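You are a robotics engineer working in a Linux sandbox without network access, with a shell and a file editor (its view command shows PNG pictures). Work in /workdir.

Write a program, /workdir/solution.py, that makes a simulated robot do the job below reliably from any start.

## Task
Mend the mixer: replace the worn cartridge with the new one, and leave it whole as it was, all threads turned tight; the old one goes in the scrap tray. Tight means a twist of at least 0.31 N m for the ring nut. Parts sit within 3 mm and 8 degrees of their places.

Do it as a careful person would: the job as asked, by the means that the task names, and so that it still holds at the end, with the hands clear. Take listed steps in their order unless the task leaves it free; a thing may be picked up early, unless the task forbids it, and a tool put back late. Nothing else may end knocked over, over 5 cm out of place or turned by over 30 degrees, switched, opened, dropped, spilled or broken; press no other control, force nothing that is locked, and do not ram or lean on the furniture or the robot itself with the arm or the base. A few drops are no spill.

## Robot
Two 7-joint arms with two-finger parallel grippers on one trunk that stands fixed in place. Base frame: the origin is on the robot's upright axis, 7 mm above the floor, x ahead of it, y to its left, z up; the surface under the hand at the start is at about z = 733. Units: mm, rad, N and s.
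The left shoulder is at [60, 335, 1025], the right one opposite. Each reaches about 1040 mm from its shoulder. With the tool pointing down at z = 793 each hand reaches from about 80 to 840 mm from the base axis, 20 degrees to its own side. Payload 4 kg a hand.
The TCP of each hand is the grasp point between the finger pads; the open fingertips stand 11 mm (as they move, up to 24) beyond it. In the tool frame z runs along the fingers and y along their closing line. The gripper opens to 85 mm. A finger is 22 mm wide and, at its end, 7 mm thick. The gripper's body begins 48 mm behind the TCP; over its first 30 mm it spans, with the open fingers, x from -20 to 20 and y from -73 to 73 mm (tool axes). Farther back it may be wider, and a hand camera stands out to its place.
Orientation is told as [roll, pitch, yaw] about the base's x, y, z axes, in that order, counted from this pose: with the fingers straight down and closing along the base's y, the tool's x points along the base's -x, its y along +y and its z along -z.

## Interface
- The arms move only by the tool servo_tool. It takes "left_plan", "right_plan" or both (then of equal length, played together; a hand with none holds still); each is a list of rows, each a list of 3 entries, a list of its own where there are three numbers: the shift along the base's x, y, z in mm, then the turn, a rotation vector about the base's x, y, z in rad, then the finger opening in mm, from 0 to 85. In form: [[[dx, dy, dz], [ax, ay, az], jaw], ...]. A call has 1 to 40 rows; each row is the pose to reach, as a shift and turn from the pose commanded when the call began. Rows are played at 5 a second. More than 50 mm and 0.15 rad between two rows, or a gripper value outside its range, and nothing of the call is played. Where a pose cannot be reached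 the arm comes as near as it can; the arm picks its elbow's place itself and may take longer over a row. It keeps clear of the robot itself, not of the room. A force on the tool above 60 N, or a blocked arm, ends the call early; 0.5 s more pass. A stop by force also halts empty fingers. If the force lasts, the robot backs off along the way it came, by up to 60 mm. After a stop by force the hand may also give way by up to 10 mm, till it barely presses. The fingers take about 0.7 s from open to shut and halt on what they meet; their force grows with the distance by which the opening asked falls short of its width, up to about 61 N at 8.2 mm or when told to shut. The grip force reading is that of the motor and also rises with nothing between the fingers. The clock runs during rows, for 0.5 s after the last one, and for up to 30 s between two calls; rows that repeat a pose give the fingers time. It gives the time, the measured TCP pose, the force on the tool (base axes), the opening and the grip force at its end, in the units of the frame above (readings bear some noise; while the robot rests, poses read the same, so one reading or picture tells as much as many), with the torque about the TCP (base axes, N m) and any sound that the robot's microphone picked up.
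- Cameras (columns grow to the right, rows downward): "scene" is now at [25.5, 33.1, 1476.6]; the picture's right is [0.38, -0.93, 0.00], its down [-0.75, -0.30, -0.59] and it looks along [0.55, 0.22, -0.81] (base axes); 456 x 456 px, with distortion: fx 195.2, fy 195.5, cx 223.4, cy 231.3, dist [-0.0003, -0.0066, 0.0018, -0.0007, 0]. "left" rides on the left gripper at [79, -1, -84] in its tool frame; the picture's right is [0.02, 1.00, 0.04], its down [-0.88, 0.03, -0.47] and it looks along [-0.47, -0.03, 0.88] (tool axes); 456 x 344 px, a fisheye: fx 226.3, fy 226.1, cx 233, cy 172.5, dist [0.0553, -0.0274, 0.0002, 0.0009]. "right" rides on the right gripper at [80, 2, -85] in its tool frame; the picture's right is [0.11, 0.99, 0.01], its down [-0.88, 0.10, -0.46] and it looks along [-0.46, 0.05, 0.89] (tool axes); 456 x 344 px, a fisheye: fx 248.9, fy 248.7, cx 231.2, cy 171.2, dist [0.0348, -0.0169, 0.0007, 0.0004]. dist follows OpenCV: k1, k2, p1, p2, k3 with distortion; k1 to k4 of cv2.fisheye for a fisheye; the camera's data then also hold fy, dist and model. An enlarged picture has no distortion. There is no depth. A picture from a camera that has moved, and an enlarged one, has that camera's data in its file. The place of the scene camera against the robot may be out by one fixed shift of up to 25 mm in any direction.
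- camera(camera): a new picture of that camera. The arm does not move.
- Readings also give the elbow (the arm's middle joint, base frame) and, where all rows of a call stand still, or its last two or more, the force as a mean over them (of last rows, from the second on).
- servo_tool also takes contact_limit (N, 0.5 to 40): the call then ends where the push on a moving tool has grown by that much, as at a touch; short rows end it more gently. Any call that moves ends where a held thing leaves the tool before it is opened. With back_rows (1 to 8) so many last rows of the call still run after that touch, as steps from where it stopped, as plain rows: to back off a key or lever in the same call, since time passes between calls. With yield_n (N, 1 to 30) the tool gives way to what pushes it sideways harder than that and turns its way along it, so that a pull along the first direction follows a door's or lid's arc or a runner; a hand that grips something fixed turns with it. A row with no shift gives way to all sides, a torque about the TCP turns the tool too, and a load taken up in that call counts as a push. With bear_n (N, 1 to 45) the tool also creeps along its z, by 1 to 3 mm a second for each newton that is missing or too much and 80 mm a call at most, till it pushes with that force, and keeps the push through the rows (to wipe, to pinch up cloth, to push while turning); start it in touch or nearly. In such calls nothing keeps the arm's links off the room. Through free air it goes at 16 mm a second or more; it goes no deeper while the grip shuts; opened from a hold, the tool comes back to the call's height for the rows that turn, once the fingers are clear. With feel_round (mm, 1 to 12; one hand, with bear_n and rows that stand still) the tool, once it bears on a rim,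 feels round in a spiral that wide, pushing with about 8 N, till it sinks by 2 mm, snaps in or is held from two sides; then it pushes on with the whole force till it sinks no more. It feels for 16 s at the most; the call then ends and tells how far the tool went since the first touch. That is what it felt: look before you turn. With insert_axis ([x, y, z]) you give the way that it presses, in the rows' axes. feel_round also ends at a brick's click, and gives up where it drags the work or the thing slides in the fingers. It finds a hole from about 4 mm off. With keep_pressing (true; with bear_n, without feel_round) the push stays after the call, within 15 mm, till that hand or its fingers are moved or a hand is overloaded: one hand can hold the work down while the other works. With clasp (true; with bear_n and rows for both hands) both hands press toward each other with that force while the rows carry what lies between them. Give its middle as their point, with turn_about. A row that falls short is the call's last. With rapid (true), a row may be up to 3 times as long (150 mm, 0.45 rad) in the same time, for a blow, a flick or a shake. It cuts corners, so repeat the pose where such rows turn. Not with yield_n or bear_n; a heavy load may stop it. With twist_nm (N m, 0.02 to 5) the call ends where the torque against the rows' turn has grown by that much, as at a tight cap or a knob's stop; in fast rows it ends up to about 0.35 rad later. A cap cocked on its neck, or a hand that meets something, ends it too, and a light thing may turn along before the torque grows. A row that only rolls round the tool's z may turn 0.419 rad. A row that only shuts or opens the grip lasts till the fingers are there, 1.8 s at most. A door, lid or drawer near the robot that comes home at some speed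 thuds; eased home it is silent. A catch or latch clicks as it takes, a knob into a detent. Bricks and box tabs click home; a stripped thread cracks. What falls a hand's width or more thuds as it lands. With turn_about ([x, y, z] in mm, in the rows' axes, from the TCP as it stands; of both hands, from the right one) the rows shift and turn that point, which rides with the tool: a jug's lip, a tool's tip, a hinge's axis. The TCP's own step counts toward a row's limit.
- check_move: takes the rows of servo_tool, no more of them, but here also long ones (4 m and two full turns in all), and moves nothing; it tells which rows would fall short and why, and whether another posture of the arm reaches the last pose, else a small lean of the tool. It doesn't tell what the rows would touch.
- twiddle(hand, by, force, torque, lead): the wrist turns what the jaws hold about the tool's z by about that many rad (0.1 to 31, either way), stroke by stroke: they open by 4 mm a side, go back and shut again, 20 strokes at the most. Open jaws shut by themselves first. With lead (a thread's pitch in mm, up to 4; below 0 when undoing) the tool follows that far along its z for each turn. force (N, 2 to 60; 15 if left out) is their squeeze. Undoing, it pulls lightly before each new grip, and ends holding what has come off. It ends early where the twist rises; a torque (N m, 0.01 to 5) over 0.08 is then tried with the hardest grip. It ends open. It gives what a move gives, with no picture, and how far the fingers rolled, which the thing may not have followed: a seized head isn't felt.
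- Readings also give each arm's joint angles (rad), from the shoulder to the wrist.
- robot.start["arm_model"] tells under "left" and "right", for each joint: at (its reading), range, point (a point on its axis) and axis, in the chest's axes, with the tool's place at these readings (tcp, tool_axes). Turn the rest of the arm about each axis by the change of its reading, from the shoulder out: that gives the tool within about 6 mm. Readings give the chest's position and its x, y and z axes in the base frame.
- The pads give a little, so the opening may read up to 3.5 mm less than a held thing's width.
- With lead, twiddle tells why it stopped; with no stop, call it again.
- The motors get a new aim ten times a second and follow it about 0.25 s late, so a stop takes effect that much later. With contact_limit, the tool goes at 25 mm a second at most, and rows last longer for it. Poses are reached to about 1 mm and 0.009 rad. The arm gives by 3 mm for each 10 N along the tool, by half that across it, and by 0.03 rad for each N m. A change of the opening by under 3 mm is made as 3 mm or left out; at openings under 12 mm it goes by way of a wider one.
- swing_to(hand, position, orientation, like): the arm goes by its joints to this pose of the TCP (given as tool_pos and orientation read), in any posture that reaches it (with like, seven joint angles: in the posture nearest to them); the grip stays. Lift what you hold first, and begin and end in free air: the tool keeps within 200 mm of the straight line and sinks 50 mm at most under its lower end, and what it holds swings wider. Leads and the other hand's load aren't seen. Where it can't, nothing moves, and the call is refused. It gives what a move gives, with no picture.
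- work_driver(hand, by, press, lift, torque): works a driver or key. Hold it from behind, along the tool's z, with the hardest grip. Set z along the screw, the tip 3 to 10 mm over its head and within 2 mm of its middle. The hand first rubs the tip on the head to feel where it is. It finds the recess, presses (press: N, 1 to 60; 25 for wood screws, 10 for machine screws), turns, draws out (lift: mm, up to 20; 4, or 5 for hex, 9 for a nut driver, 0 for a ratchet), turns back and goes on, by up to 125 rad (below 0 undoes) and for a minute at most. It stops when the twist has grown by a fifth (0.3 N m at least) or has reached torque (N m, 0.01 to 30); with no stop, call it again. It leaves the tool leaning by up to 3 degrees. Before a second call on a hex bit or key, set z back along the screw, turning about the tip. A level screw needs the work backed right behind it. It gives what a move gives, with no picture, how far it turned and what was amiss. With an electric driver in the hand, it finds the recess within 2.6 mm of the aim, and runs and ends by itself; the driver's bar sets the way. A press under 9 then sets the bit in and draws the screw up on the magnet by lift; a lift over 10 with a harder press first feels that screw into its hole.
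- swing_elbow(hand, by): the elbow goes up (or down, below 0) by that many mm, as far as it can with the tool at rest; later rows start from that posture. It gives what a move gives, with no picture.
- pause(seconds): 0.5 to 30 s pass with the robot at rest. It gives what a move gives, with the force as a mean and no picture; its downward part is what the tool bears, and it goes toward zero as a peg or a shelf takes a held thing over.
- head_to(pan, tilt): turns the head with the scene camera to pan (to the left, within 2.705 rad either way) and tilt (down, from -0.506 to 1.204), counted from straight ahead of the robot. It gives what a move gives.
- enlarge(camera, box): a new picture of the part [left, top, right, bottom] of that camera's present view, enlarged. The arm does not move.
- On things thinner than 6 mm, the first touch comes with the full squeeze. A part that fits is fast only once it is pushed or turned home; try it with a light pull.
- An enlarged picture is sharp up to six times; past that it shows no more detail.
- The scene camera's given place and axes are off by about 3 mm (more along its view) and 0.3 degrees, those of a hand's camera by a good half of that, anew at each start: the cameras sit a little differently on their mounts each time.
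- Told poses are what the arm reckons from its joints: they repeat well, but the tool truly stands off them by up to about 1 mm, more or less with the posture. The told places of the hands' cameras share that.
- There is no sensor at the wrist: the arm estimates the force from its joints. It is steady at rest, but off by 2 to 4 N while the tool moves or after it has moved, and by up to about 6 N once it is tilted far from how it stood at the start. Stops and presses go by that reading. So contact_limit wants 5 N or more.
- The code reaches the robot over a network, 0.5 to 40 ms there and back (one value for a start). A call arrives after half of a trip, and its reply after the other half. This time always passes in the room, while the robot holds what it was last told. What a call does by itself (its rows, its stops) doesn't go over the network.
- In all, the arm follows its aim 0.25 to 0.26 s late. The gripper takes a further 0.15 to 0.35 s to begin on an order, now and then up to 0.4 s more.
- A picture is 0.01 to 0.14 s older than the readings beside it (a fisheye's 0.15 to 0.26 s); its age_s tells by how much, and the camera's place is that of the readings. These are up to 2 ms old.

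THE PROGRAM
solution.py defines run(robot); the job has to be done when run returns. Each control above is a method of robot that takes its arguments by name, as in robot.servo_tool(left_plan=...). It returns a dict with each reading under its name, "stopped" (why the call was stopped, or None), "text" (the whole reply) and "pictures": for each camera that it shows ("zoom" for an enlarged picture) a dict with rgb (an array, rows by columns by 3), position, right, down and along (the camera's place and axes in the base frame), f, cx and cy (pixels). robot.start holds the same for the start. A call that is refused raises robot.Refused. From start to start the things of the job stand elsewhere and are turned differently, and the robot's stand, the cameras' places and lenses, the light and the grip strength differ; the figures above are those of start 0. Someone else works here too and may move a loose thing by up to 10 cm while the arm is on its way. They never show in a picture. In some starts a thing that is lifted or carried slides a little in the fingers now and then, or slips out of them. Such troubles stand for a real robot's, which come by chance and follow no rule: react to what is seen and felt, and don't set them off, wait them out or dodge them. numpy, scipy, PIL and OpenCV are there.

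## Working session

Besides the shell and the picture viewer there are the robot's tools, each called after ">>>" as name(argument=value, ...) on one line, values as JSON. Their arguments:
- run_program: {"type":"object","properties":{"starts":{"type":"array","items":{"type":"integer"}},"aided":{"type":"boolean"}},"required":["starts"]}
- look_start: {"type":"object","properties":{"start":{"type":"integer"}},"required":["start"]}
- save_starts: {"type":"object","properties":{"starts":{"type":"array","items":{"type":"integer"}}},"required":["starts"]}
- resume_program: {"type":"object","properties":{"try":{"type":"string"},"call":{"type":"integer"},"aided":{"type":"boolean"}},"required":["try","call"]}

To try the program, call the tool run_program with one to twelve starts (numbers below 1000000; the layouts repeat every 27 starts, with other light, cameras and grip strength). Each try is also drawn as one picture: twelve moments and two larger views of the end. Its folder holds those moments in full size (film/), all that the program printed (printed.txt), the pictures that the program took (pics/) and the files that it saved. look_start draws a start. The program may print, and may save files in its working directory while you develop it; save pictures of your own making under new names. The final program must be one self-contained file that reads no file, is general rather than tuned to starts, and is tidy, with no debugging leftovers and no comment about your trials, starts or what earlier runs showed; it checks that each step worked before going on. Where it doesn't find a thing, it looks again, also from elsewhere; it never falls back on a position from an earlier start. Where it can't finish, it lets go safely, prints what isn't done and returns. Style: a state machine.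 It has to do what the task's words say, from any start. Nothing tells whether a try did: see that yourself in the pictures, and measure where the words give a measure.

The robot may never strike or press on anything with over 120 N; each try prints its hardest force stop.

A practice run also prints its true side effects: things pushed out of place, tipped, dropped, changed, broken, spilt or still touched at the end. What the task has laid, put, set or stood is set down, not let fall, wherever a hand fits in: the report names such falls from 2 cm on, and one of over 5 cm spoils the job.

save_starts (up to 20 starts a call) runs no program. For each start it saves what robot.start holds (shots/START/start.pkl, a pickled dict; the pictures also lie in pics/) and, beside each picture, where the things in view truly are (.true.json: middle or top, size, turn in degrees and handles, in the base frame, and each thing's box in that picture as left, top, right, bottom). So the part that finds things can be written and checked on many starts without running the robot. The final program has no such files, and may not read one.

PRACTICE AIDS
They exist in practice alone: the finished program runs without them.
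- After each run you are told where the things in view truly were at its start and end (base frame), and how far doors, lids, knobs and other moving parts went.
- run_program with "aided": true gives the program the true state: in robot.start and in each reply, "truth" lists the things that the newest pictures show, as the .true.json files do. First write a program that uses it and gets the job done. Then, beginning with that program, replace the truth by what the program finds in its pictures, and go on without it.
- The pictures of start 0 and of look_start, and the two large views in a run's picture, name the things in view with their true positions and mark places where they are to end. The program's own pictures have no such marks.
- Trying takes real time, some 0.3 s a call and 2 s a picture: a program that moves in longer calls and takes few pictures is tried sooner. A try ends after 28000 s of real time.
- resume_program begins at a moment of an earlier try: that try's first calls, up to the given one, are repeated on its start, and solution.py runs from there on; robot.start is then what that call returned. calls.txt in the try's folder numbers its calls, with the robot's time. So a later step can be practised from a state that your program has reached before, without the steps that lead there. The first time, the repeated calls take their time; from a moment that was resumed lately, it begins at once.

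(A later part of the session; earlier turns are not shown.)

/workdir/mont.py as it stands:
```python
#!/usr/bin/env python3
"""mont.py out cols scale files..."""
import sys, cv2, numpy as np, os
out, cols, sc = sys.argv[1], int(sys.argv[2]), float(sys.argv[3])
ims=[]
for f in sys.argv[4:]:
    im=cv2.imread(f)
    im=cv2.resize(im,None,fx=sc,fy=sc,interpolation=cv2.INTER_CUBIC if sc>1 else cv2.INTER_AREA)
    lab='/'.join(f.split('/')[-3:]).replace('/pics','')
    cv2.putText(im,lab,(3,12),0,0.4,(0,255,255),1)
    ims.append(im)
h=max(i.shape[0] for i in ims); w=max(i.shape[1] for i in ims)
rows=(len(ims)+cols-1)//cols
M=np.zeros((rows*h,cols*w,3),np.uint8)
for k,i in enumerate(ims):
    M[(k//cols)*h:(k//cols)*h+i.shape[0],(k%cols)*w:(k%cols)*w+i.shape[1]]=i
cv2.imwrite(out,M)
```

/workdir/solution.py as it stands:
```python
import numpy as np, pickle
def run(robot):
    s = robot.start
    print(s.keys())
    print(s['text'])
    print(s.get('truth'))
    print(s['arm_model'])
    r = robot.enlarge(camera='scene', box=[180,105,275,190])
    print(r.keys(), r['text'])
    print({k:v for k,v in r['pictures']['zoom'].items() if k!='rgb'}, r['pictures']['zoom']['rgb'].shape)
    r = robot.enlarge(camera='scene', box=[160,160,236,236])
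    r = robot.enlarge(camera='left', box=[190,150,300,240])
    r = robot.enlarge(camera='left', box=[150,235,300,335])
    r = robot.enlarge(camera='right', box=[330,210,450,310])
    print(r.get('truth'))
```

View /workdir/tmp/a.png

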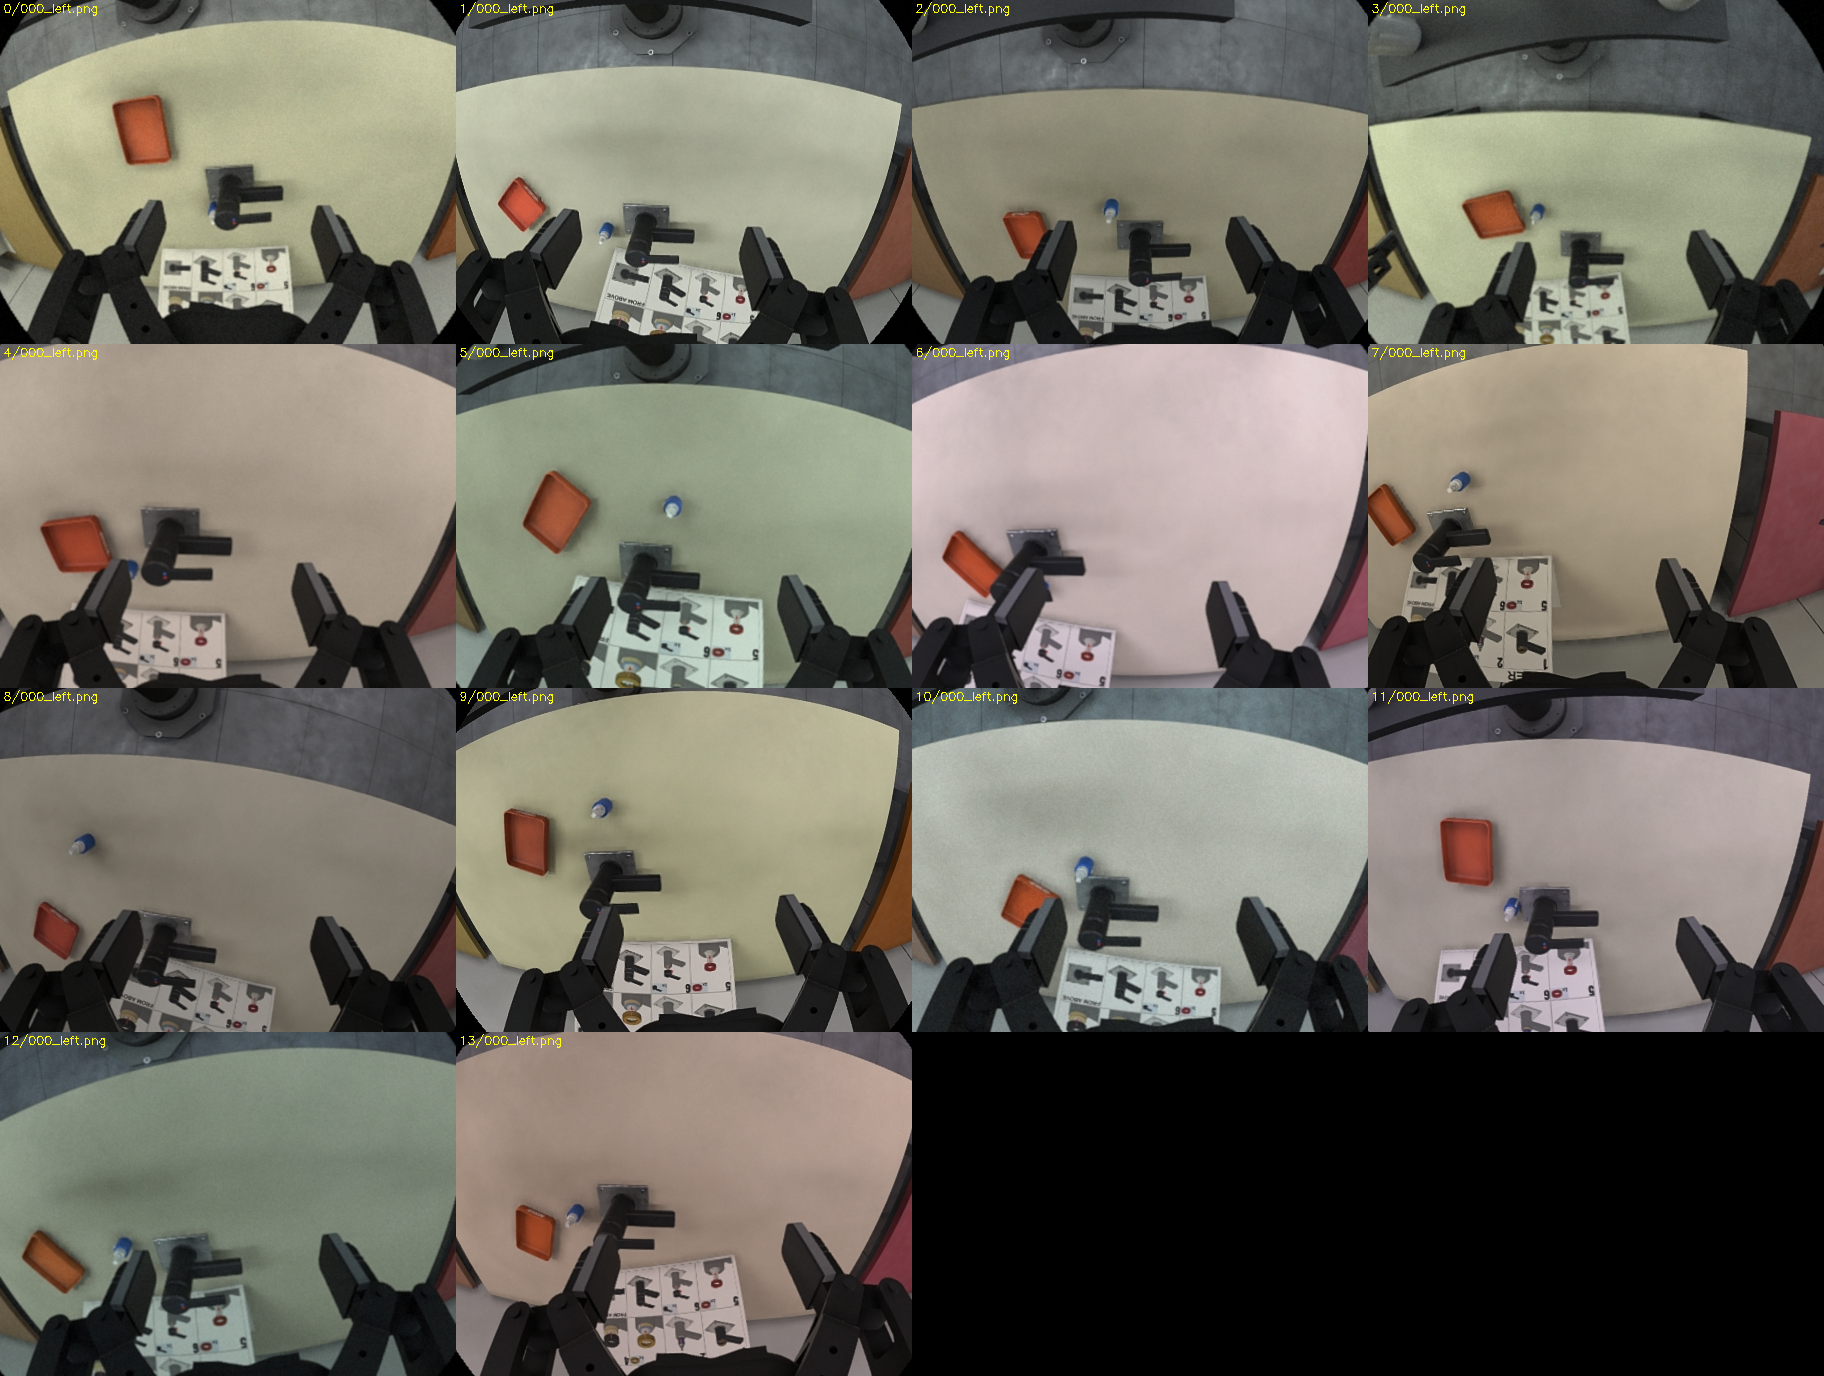

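View /workdir/tmp/b.png

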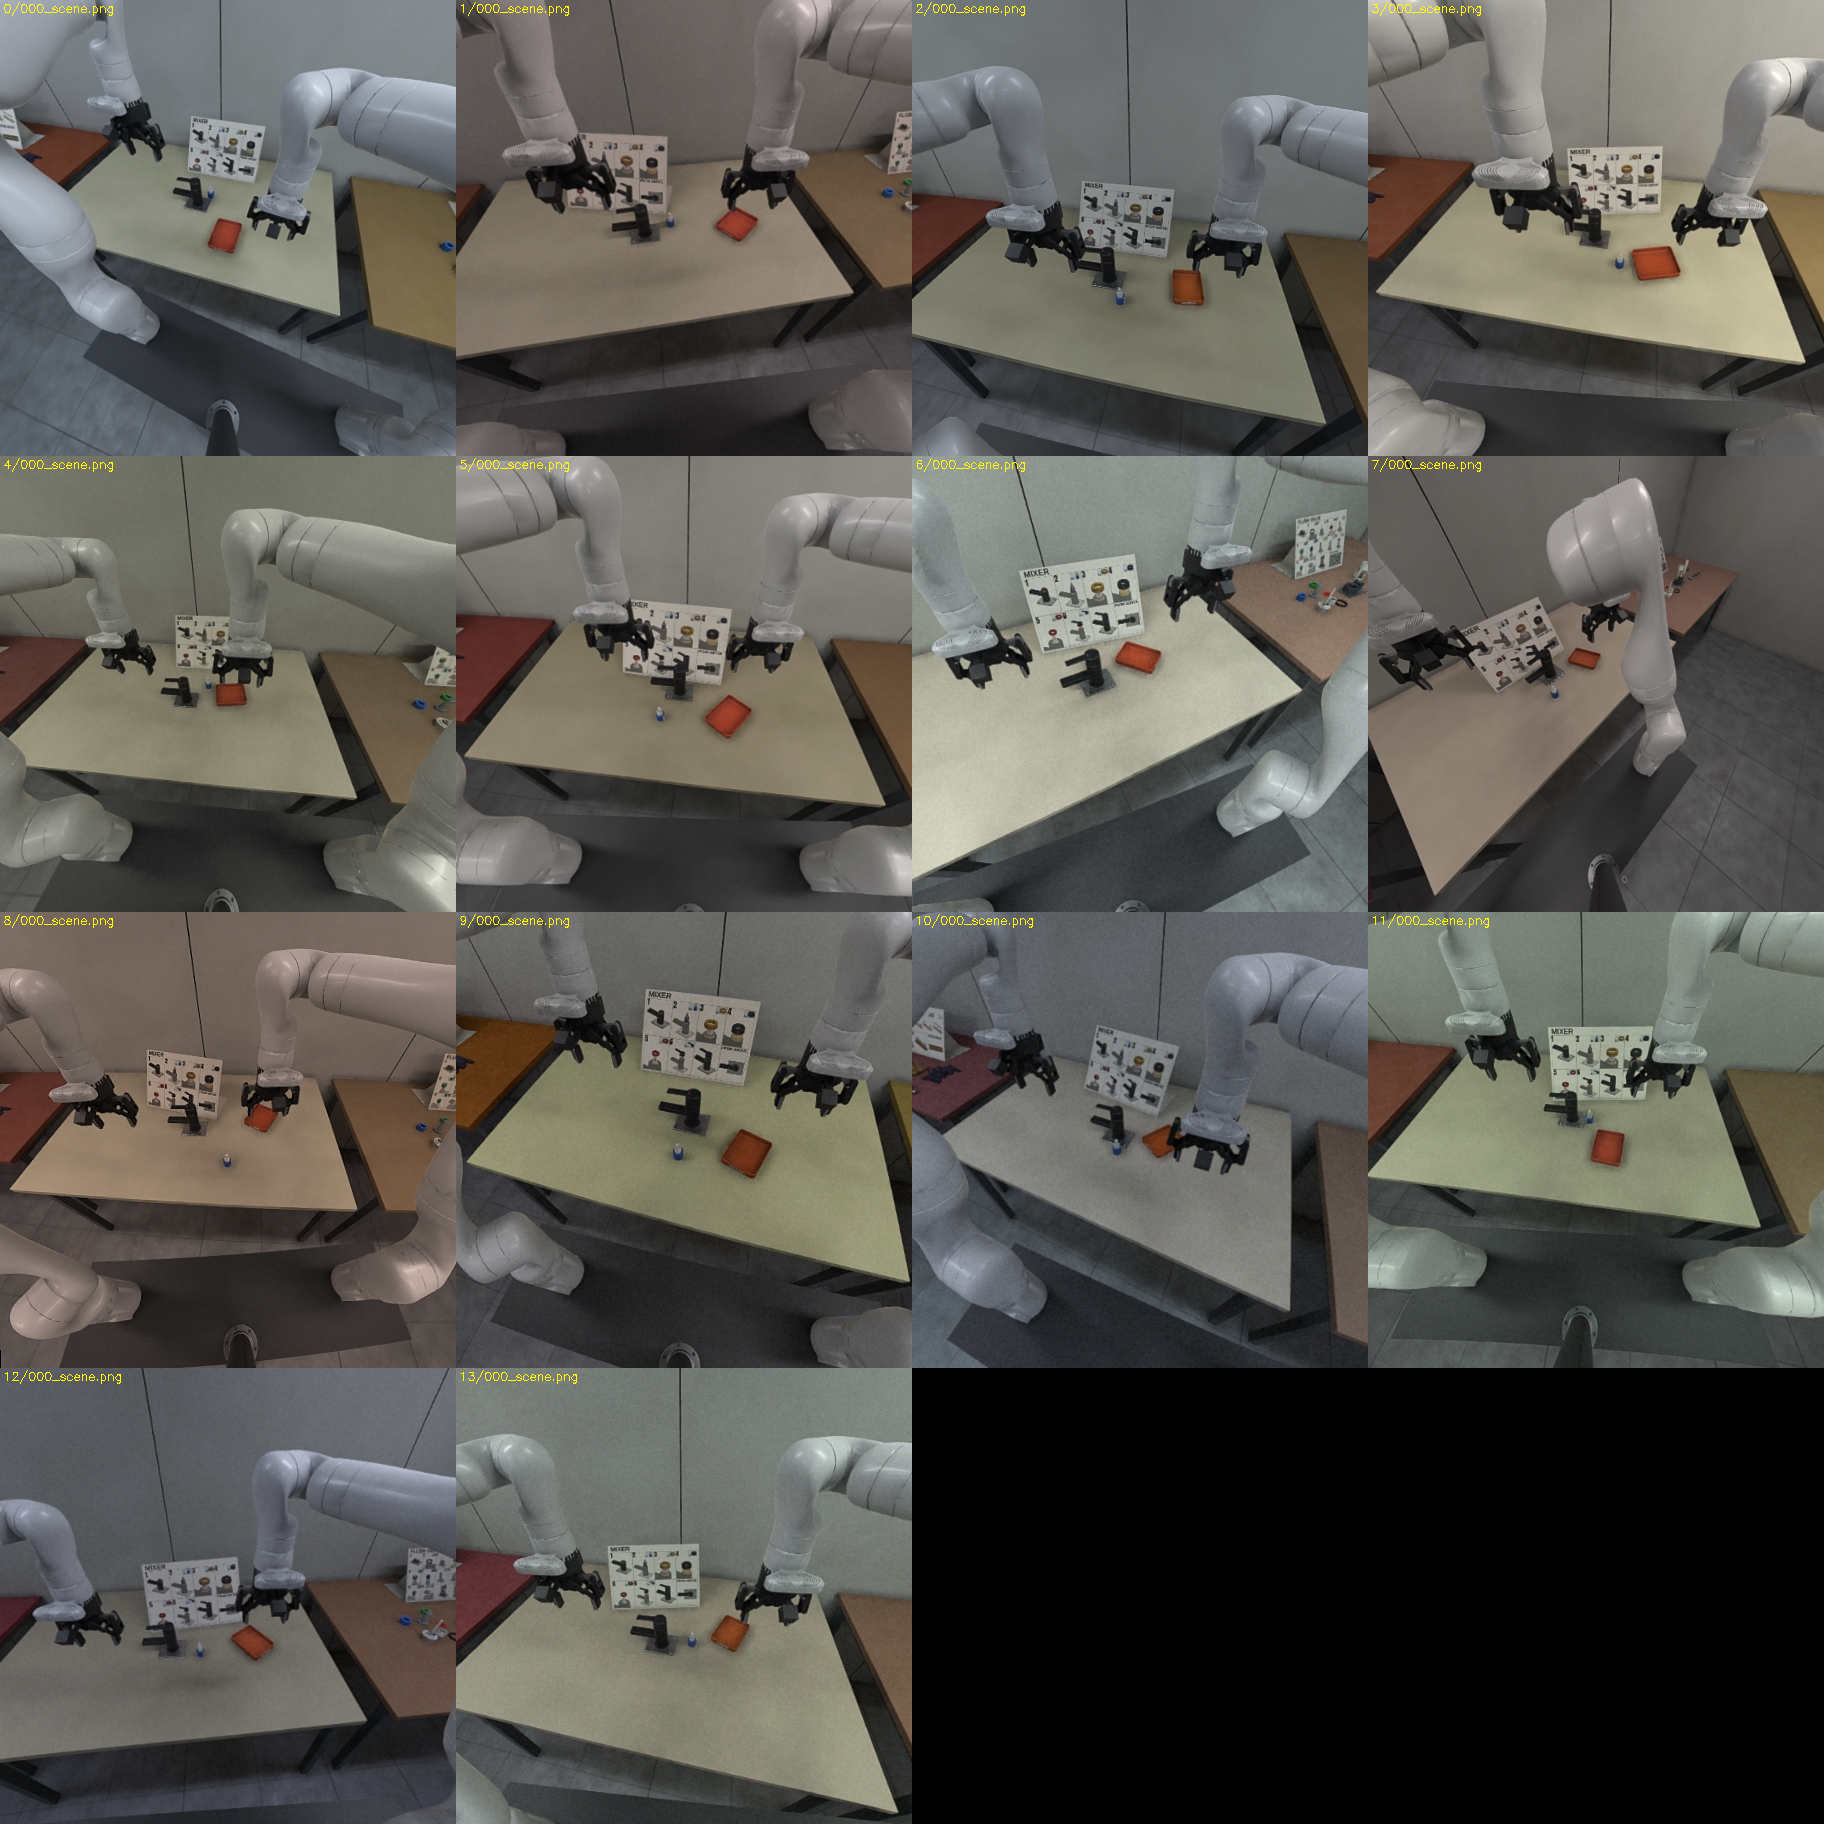

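```bash
cd /workdir && mkdir -p dev && cat > dev/lib0.py <<'EOF'
import numpy as np, cv2, pickle, time, math
from scipy.spatial.transform import Rotation as Rot
DOWN = np.diag([-1.0, 1.0, -1.0])
def rz(a): return Rot.from_rotvec([0,0,a]).as_matrix()
def rv(v): return Rot.from_rotvec(v).as_matrix()
def down(yaw=0.0, lean=0.0):
    """lean>0: the fingers point away from the camera side"""
    return rz(yaw) @ rv([0,-lean,0]) @ DOWN
def project(p, P):
    P=np.atleast_2d(P)-p['position']
    x,y,z=P@p['right'],P@p['down'],P@p['along']
    m=p.get('model'); k=p.get('dist')
    if m=='fisheye':
        r=np.hypot(x,y)+1e-9; t=np.arctan2(r,z); td=t*(1+k[0]*t**2+k[1]*t**4+k[2]*t**6+k[3]*t**8)
        u,v=x/r*td,y/r*td
    else:
        u,v=x/z,y/z
        if k is not None:
            r2=u*u+v*v; g=1+k[0]*r2+k[1]*r2**2+k[4]*r2**3
            u,v=u*g+2*k[2]*u*v+k[3]*(r2+2*u*u), v*g+k[2]*(r2+2*v*v)+2*k[3]*u*v
    return np.stack([p['f']*u+p['cx'],p.get('fy',p['f'])*v+p['cy']],-1)
LOG=[]
class Arm:
    def __init__(s, robot, name):
        s.robot, s.name = robot, name
        r = robot.start
        if name+'_tool_pos' not in r: r = robot.pause(seconds=0.5)
        s.take(r); s.jaw = s.gap if s.grip<5 else 0
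    def take(s, r):
        n=s.name
        s.last=r
        s.pos=np.array(r[n+'_tool_pos']); s.R=Rot.from_euler('xyz',r[n+'_orientation']).as_matrix()@DOWN
        s.F=np.array(r[n+'_wrist_force']); s.T=np.array(r[n+'_torque']); s.gap=r[n+'_finger_gap']; s.grip=r[n+'_grip_force']; s.q=r[n+'_joint angles']
    def show(s, tag=''):
        r=s.last;n=s.name
        extra={k:v for k,v in r.items() if not k.startswith(('left_','right_','chest','head')) and k not in('text','pictures','truth','time_s','stopped','arm_model')}
        print(tag, n[0], 't',r['time_s'], s.pos, r[n+'_orientation'], 'F',s.F,'T',s.T,'gap',s.gap,'grip',s.grip,'q7',s.q[6], r['stopped'] or '', extra or '')
    def rows(s, rows, tag='', **kw):
        rows=[[list(map(float,a)),list(map(float,b)),float(c)] for a,b,c in rows]
        r=s.robot.servo_tool(**{s.name+'_plan':rows}, **kw); s.take(r); s.jaw=rows[-1][2]; s.show(tag); return r
    def by(s, d=(0,0,0), w=(0,0,0), jaw=None, step=30, turn=0.14, hold=0, tag='by', **kw):
        d=np.array(d,float); w=np.array(w,float); jaw=s.jaw if jaw is None else jaw
        n=int(min(40-hold,max(1,math.ceil(np.linalg.norm(d)/step),math.ceil(np.linalg.norm(w)/turn))))
        return s.rows([(d*min(1,(i+1)/n),w*min(1,(i+1)/n),jaw) for i in range(n+hold)],tag,**kw)
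    def to(s, p=None, R=None, tag='to', **kw):
        d=np.zeros(3) if p is None else np.array(p,float)-s.pos
        w=np.zeros(3) if R is None else Rot.from_matrix(R@s.R.T).as_rotvec()
        return s.by(d,w,tag=tag,**kw)
    def setjaw(s, j, **kw): return s.by(jaw=j,hold=2,tag='jaw',**kw)
    def call(s, fn, **kw):
        r=getattr(s.robot,fn)(hand=s.name,**kw); s.take(r); s.show(fn); return r
def shot(robot, cam):
    r=robot.camera(camera=cam); p=r['pictures'][cam]; p['truth']=r.get('truth'); return p
def zoom(robot, cam, P, rad, p=None):
    p=p or shot(robot,cam)
    c=project(p,P)[0]; h=max(38,p['f']*rad/np.linalg.norm(np.array(P)-p['position']))
    H,W=p['rgb'].shape[:2]
    c=np.clip(c,h,[W-h,H-h])
    r=robot.enlarge(camera=cam, box=[int(c[0]-h),int(c[1]-h),int(c[0]-h)+int(2*h),int(c[1]-h)+int(2*h)])
    z=r['pictures']['zoom']; z['truth']=r.get('truth'); return z
def truth(t):
    for x in t or []: 
        if 'centre' in x and 'tray' not in x['name']: print('   T',x)
    return {x['name']:x for x in t or [] if 'centre' in x}
EOF
cat > dev/e1.py <<'EOF'
def run(robot):
    L,Rr=Arm(robot,'left'),Arm(robot,'right')
    T=truth(robot.start['truth'])
    c=np.array(T['dome cover']['centre']); yaw=np.radians(T['mixer lever']['yaw']+90)
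    top=T['mixer lever']['foot_top_z'][1]
    r=L.to([c[0],c[1],top+40],down(yaw))
    print(r['text'], r['pictures'].keys())
    L.to([c[0],c[1],top+40],down(yaw))
    zoom(robot,'left',[c[0],c[1],top-20],50)
    # the right hand as a side camera
    Rr.to([c[0]-90,c[1]-130,top+0],down(0.95,0.75))
    zoom(robot,'right',[c[0],c[1],top-25],45)
    L.to([c[0],c[1],top+40],down(yaw-np.pi/2))
    L.to([c[0],c[1],top+40],down(yaw-np.pi/2))
    zoom(robot,'left',[c[0],c[1],top-20],50)
    shot(robot,'scene')
EOF
cat dev/lib0.py dev/e1.py > solution.py
```

```text
(no output)
```

>>> run_program(starts=[9], aided=true)

```text
start 9: the program crashed; ended at 0 s after 1 calls; force stops 0; side effects: none; picture: runs/003_start9/film.png
truly, at the start (base frame, mm): new cartridge middle [475.0, 128.0, 776.0], turned -49.0 degrees; mixer lever middle [627.0, 143.0, 874.0], turned -92.0 degrees; dome cover middle [626.0, 112.0, 846.0], turned -92.0 degrees; scrap tray top [529.0, -93.0, 744.0], turned -111.0 degrees; scrap tray middle [529.0, -93.0, 754.0], turned -111.0 degrees
truly, at the end (base frame, mm): new cartridge middle [475.0, 128.0, 776.0], turned -49.0 degrees; mixer lever middle [627.0, 143.0, 874.0], turned -92.0 degrees; dome cover middle [626.0, 112.0, 846.0], turned -92.0 degrees; scrap tray top [529.0, -93.0, 744.0], turned -111.0 degrees; scrap tray middle [529.0, -93.0, 754.0], turned -111.0 degrees
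   T {'name': 'new cartridge', 'centre': [475.0, 128.0, 776.0], 'size': [36.0, 33.0, 71.0], 'yaw': -49.0, 'tilt': 0, 'foot_top_z': [740.0, 812.0]}
   T {'name': 'mixer lever', 'centre': [627.0, 143.0, 874.0], 'size': [113.0, 51.0, 30.0], 'yaw': -92.0, 'tilt': 3, 'foot_top_z': [856.0, 892.0]}
   T {'name': 'dome cover', 'centre': [626.0, 112.0, 846.0], 'size': [50.0, 50.0, 21.0], 'yaw': -92.0, 'tilt': 0, 'foot_top_z': [836.0, 857.0]}
Traceback (most recent call last):
  File "solution.py", line 70, in run
    r=L.to([c[0],c[1],top+40],down(yaw))
  File "solution.py", line 48, in to
    return s.by(d,w,tag=tag,**kw)
           ~~~~^^^^^^^^^^^^^^^^^^
  File "solution.py", line 44, in by
    return s.rows([(d*min(1,(i+1)/n),w*min(1,(i+1)/n),jaw) for i in range(n+hold)],tag,**kw)
           ~~~~~~^^^^^^^^^^^^^^^^^^^^^^^^^^^^^^^^^^^^^^^^^^^^^^^^^^^^^^^^^^^^^^^^^^^^^^^^^^^
  File "solution.py", line 40, in rows
    r=s.robot.servo_tool(**{s.name+'_plan':rows}, **kw); s.take(r); s.jaw=rows[-1][2]; s.show(tag); return r
Refused: 85.2 is not a number from 0 to 85
```

```bash
cd /workdir && sed -i 's/s.jaw = s.gap if s.grip<5 else 0/s.jaw = min(85,s.gap) if s.grip<5 else 0/' dev/lib0.py && cat dev/lib0.py dev/e1.py > solution.py
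```

```text
(no output)
```

>>> run_program(starts=[9], aided=true)

```text
start 9: the program ran to its end; ended at 10 s after 12 calls; force stops 0; side effects: none; picture: runs/004_start9/film.png
truly, at the start (base frame, mm): new cartridge middle [475.0, 128.0, 776.0], turned -49.0 degrees; mixer lever middle [627.0, 143.0, 874.0], turned -92.0 degrees; dome cover middle [626.0, 112.0, 846.0], turned -92.0 degrees; scrap tray top [529.0, -93.0, 744.0], turned -111.0 degrees; scrap tray middle [529.0, -93.0, 754.0], turned -111.0 degrees
truly, at the end (base frame, mm): new cartridge middle [475.0, 128.0, 776.0], turned -49.0 degrees; mixer lever middle [627.0, 143.0, 874.0], turned -92.0 degrees; dome cover middle [626.0, 112.0, 846.0], turned -92.0 degrees; scrap tray top [529.0, -93.0, 744.0], turned -111.0 degrees; scrap tray middle [529.0, -93.0, 754.0], turned -111.0 degrees; tap leaflet middle [971.0, 166.0, 882.0], turned -91.0 degrees
   T {'name': 'new cartridge', 'centre': [475.0, 128.0, 776.0], 'size': [36.0, 33.0, 71.0], 'yaw': -49.0, 'tilt': 0, 'foot_top_z': [740.0, 812.0]}
   T {'name': 'mixer lever', 'centre': [627.0, 143.0, 874.0], 'size': [113.0, 51.0, 30.0], 'yaw': -92.0, 'tilt': 3, 'foot_top_z': [856.0, 892.0]}
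   T {'name': 'dome cover', 'centre': [626.0, 112.0, 846.0], 'size': [50.0, 50.0, 21.0], 'yaw': -92.0, 'tilt': 0, 'foot_top_z': [836.0, 857.0]}
to l t 2.9 [625.9 112.2 931.7] [0.0, 0.004, -0.033] F [0.6 0.3 1.5] T [ 0.    0.21 -0.06] gap 85.2 grip 0.1 q7 2.377  {"left joints allow a turn about the tool's z of": [0.698, -6.109]}
time_s: 2.9
left_tool_pos: [625.9, 112.2, 931.7]
left_orientation: [0.0, 0.004, -0.033]
left_wrist_force: [0.6, 0.3, 1.5]
left_torque: [0.0, 0.21, -0.06]
left_finger_gap: 85.2
left_grip_force: 0.1
left_joint angles: [-0.005, 1.002, -1.035, 0.99, 0.81, 1.51, 2.377]
left_elbow: [410.9, 341.1, 1255.9]
right_tool_pos: [434.7, -149.3, 1087.4]
right_orientation: [0.002, 0.0, 0.0]
right_wrist_force: [-0.2, 0.3, -0.4]
right_torque: [-0.02, -0.06, 0.02]
right_finger_gap: 85.2
right_grip_force: 0.1
right_joint angles: [-0.082, 0.332, -0.754, 1.417, 0.225, 1.478, 2.478]
right_elbow: [192.0, -348.0, 1424.0]
left joints allow a turn about the tool's z of: [0.698, -6.109]
chest position: [-0.0, -0.0, 1024.9]
chest axes: [[1.0, -0.0001, 0.0], [0.0001, 1.0, 0.0], [0.0, 0.0, 1.0]]
head pan, tilt: [0.225, 0.929] dict_keys([])
to l t 3.6 [625.8 112.7 932.2] [0.002, -0.007, -0.033] F [ 0.6 -0.3  1.8] T [ 0.09  0.26 -0.11] gap 85.2 grip 0.1 q7 2.37  {"left joints allow a turn about the tool's z of": [0.698, -6.109]}
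to r t 6.2 [535.7 -17.6 891.9] [0.002, -0.751, 0.951] F [ 0.9 -0.6 -1.1] T [0.16 0.21 0.01] gap 85.2 grip 0.1 q7 2.735  {"right joints allow a turn about the tool's z of": [6.283, -0.698]}
to l t 8.8 [625.9 112.  932. ] [-0.003, -0.002, -0.915] F [ 2.1 -0.1  0.6] T [0.14 0.39 0.01] gap 85.2 grip 0.2 q7 3.058  {'left hand out of reach, approached as far as the arm can': 'row 8 (row 8: joint 7 at its end (1 is at the shoulder); short by 0.0 mm and 0.175 rad)', "left joints allow a turn about the tool's z of": [0.0, -6.109]}
to l t 9.6 [626.  112.  932.3] [-0.003, -0.002, -0.913] F [ 1.9 -0.2  0.5] T [0.15 0.35 0.01] gap 85.2 grip 0.0 q7 3.058  {'left hand out of reach, approached as far as the arm can': 'row 1 (row 1: joint 7 at its end (1 is at the shoulder); short by 0.0 mm and 0.14 rad)', "left joints allow a turn about the tool's z of": [0.0, -6.109]}
```

```bash
cd /workdir; ls runs/004*/pics; cat runs/004*/calls.txt | cut -c1-200
```

```text
000_left.json
000_left.png
000_right.json
000_right.png
000_scene.json
000_scene.png
003_left.json
003_left.png
004_zoom.json
004_zoom.png
007_right.json
007_right.png
008_zoom.json
008_zoom.png
011_left.json
011_left.png
012_zoom.json
012_zoom.png
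013_scene.json
013_scene.png
1 2.9 s servo_tool
2 3.6 s servo_tool
3 3.6 s camera
4 3.7 s enlarge
5 6.2 s servo_tool
6 6.2 s camera
7 6.2 s enlarge
8 8.8 s servo_tool
9 9.6 s servo_tool
10 9.6 s camera
11 9.6 s enlarge
12 9.7 s camera
```

```bash
cd /workdir && python3 mont.py tmp/a.png 3 1.2 runs/004*/pics/0{03_left,04_zoom,07_right,08_zoom,12_zoom,13_scene}.png
```

```text
(no output)
```

View /workdir/tmp/a.png

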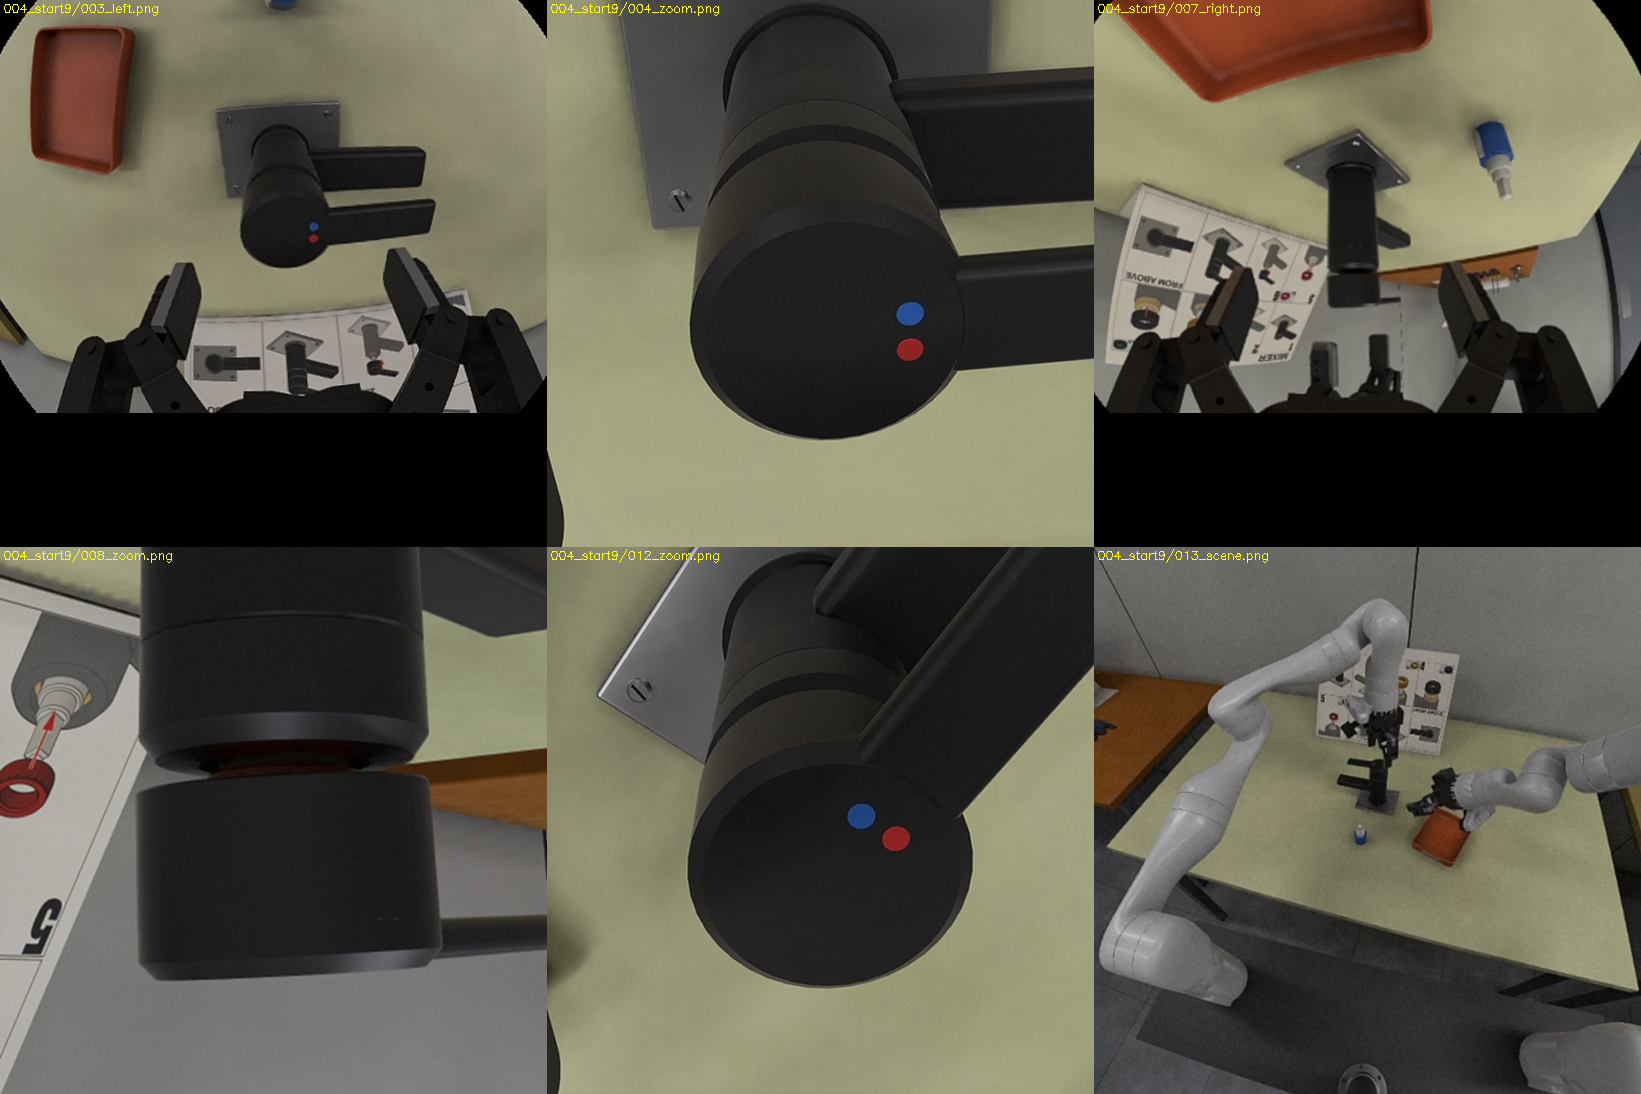

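```bash
cd /workdir && sed -i "s/and k not in('text',/and 'joints allow' not in k and k not in('text',/" dev/lib0.py && cat > dev/e1.py <<'EOF'
def run(robot):
    L,Rr=Arm(robot,'left'),Arm(robot,'right')
    T=truth(robot.start['truth'])
    c=np.array(T['dome cover']['centre']); yaw=np.radians(T['mixer lever']['yaw']+180)
    top=T['mixer lever']['foot_top_z'][1]
    L.to([c[0],c[1],top+40],down(yaw))
    Rr.to([c[0]-120,c[1]-90,top+0],down(0.65,0.6))
    L.to([c[0],c[1],top-12],down(yaw),jaw=70,step=15)
    L.setjaw(0)
    L.setjaw(0)
    zoom(robot,'right',[c[0],c[1],top-25],45)
    shot(robot,'left')
    for i in range(8):
        L.by([0,0,2])
    for i in range(4):
        L.by([0,0,5])
    L.by([0,0,15])
    z=zoom(robot,'right',[c[0],c[1],top-15],45); truth(z['truth'])
    z=zoom(robot,'left',[c[0],c[1],top-25],45); truth(z['truth'])
    L.by([0,170,0])
    z=zoom(robot,'right',[c[0],c[1],top-25],25); truth(z['truth'])
EOF
cat dev/lib0.py dev/e1.py > solution.py
```

```text
(no output)
```

>>> run_program(starts=[9], aided=true)

```text
start 9: the program ran to its end; ended at 21 s after 28 calls; force stops 0; side effects: mixer lever is still touched; picture: runs/005_start9/film.png
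truly, at the start (base frame, mm): new cartridge middle [475.0, 128.0, 776.0], turned -49.0 degrees; mixer lever middle [627.0, 143.0, 874.0], turned -92.0 degrees; dome cover middle [626.0, 112.0, 846.0], turned -92.0 degrees; scrap tray top [529.0, -93.0, 744.0], turned -111.0 degrees; scrap tray middle [529.0, -93.0, 754.0], turned -111.0 degrees
truly, at the end (base frame, mm): new cartridge middle [475.0, 128.0, 776.0], turned -49.0 degrees; stop ring middle [626.0, 112.0, 863.0], turned -92.0 degrees; mixer lever middle [627.0, 312.0, 926.0], turned -92.0 degrees; ring nut middle [626.0, 112.0, 844.0], turned -92.0 degrees; dome cover middle [626.0, 112.0, 846.0], turned -92.0 degrees; worn cartridge middle [626.0, 111.0, 848.0], turned -92.0 degrees; scrap tray top [529.0, -93.0, 744.0], turned -111.0 degrees; scrap tray middle [529.0, -93.0, 754.0], turned -111.0 degrees; tap leaflet middle [971.0, 166.0, 882.0], turned -91.0 degrees
2.0, 'tilt': 0, 'foot_top_z': [836.0, 857.0]}
   T {'name': 'worn cartridge', 'centre': [626.0, 111.0, 848.0], 'size': [36.0, 33.0, 71.0], 'yaw': -92.0, 'tilt': 0, 'foot_top_z': [812.0, 883.0]}
   T {'name': 'tap leaflet', 'centre': [971.0, 166.0, 882.0], 'size': [450.0, 206.0, 284.0], 'yaw': -91.0, 'tilt': 0, 'foot_top_z': [740.0, 1024.0]}
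   T {'name': 'new cartridge', 'centre': [475.0, 128.0, 776.0], 'size': [36.0, 33.0, 71.0], 'yaw': -49.0, 'tilt': 0, 'foot_top_z': [740.0, 812.0]}
   T {'name': 'stop ring', 'centre': [626.0, 112.0, 863.0], 'size': [27.0, 27.0, 9.0], 'yaw': -92.0, 'tilt': 0, 'foot_top_z': [858.0, 867.0]}
   T {'name': 'mixer lever', 'centre': [627.0, 142.0, 925.0], 'size': [113.0, 51.0, 30.0], 'yaw': -92.0, 'tilt': 3, 'foot_top_z': [907.0, 944.0]}
   T {'name': 'ring nut', 'centre': [626.0, 112.0, 844.0], 'size': [45.0, 45.0, 13.0], 'yaw': -92.0, 'tilt': 0, 'foot_top_z': [838.0, 851.0]}
   T {'name': 'dome cover', 'centre': [626.0, 112.0, 846.0], 'size': [50.0, 50.0, 21.0], 'yaw': -92.0, 'tilt': 0, 'foot_top_z': [836.0, 857.0]}
   T {'name': 'worn cartridge', 'centre': [626.0, 111.0, 848.0], 'size': [36.0, 33.0, 71.0], 'yaw': -92.0, 'tilt': 0, 'foot_top_z': [812.0, 883.0]}
   T {'name': 'tap leaflet', 'centre': [971.0, 166.0, 882.0], 'size': [450.0, 206.0, 284.0], 'yaw': -91.0, 'tilt': 0, 'foot_top_z': [740.0, 1024.0]}
by l t 21.0 [625.8 281.7 931.6] [0.0, 0.0, 1.536] F [ 0.7 -1.3 -1.1] T [ 0.24  0.19 -0.03] gap 50.8 grip 53.9 q7 1.162  
   T {'name': 'new cartridge', 'centre': [475.0, 128.0, 776.0], 'size': [36.0, 33.0, 71.0], 'yaw': -49.0, 'tilt': 0, 'foot_top_z': [740.0, 812.0]}
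   T {'name': 'stop ring', 'centre': [626.0, 112.0, 863.0], 'size': [27.0, 27.0, 9.0], 'yaw': -92.0, 'tilt': 0, 'foot_top_z': [858.0, 867.0]}
   T {'name': 'mixer lever', 'centre': [627.0, 312.0, 926.0], 'size': [113.0, 51.0, 30.0], 'yaw': -92.0, 'tilt': 3, 'foot_top_z': [908.0, 944.0]}
   T {'name': 'ring nut', 'centre': [626.0, 112.0, 844.0], 'size': [45.0, 45.0, 13.0], 'yaw': -92.0, 'tilt': 0, 'foot_top_z': [838.0, 851.0]}
   T {'name': 'dome cover', 'centre': [626.0, 112.0, 846.0], 'size': [50.0, 50.0, 21.0], 'yaw': -92.0, 'tilt': 0, 'foot_top_z': [836.0, 857.0]}
   T {'name': 'worn cartridge', 'centre': [626.0, 111.0, 848.0], 'size': [36.0, 33.0, 71.0], 'yaw': -92.0, 'tilt': 0, 'foot_top_z': [812.0, 883.0]}
   T {'name': 'tap leaflet', 'centre': [971.0, 166.0, 882.0], 'size': [450.0, 206.0, 284.0], 'yaw': -91.0, 'tilt': 0, 'foot_top_z': [740.0, 1024.0]}
```

```bash
cd /workdir; python3 mont.py tmp/a.png 3 1.2 $(ls runs/005*/pics/*zoom.png) $(ls runs/005*/pics/*left.png | tail -2)
```

```text
(no output)
```

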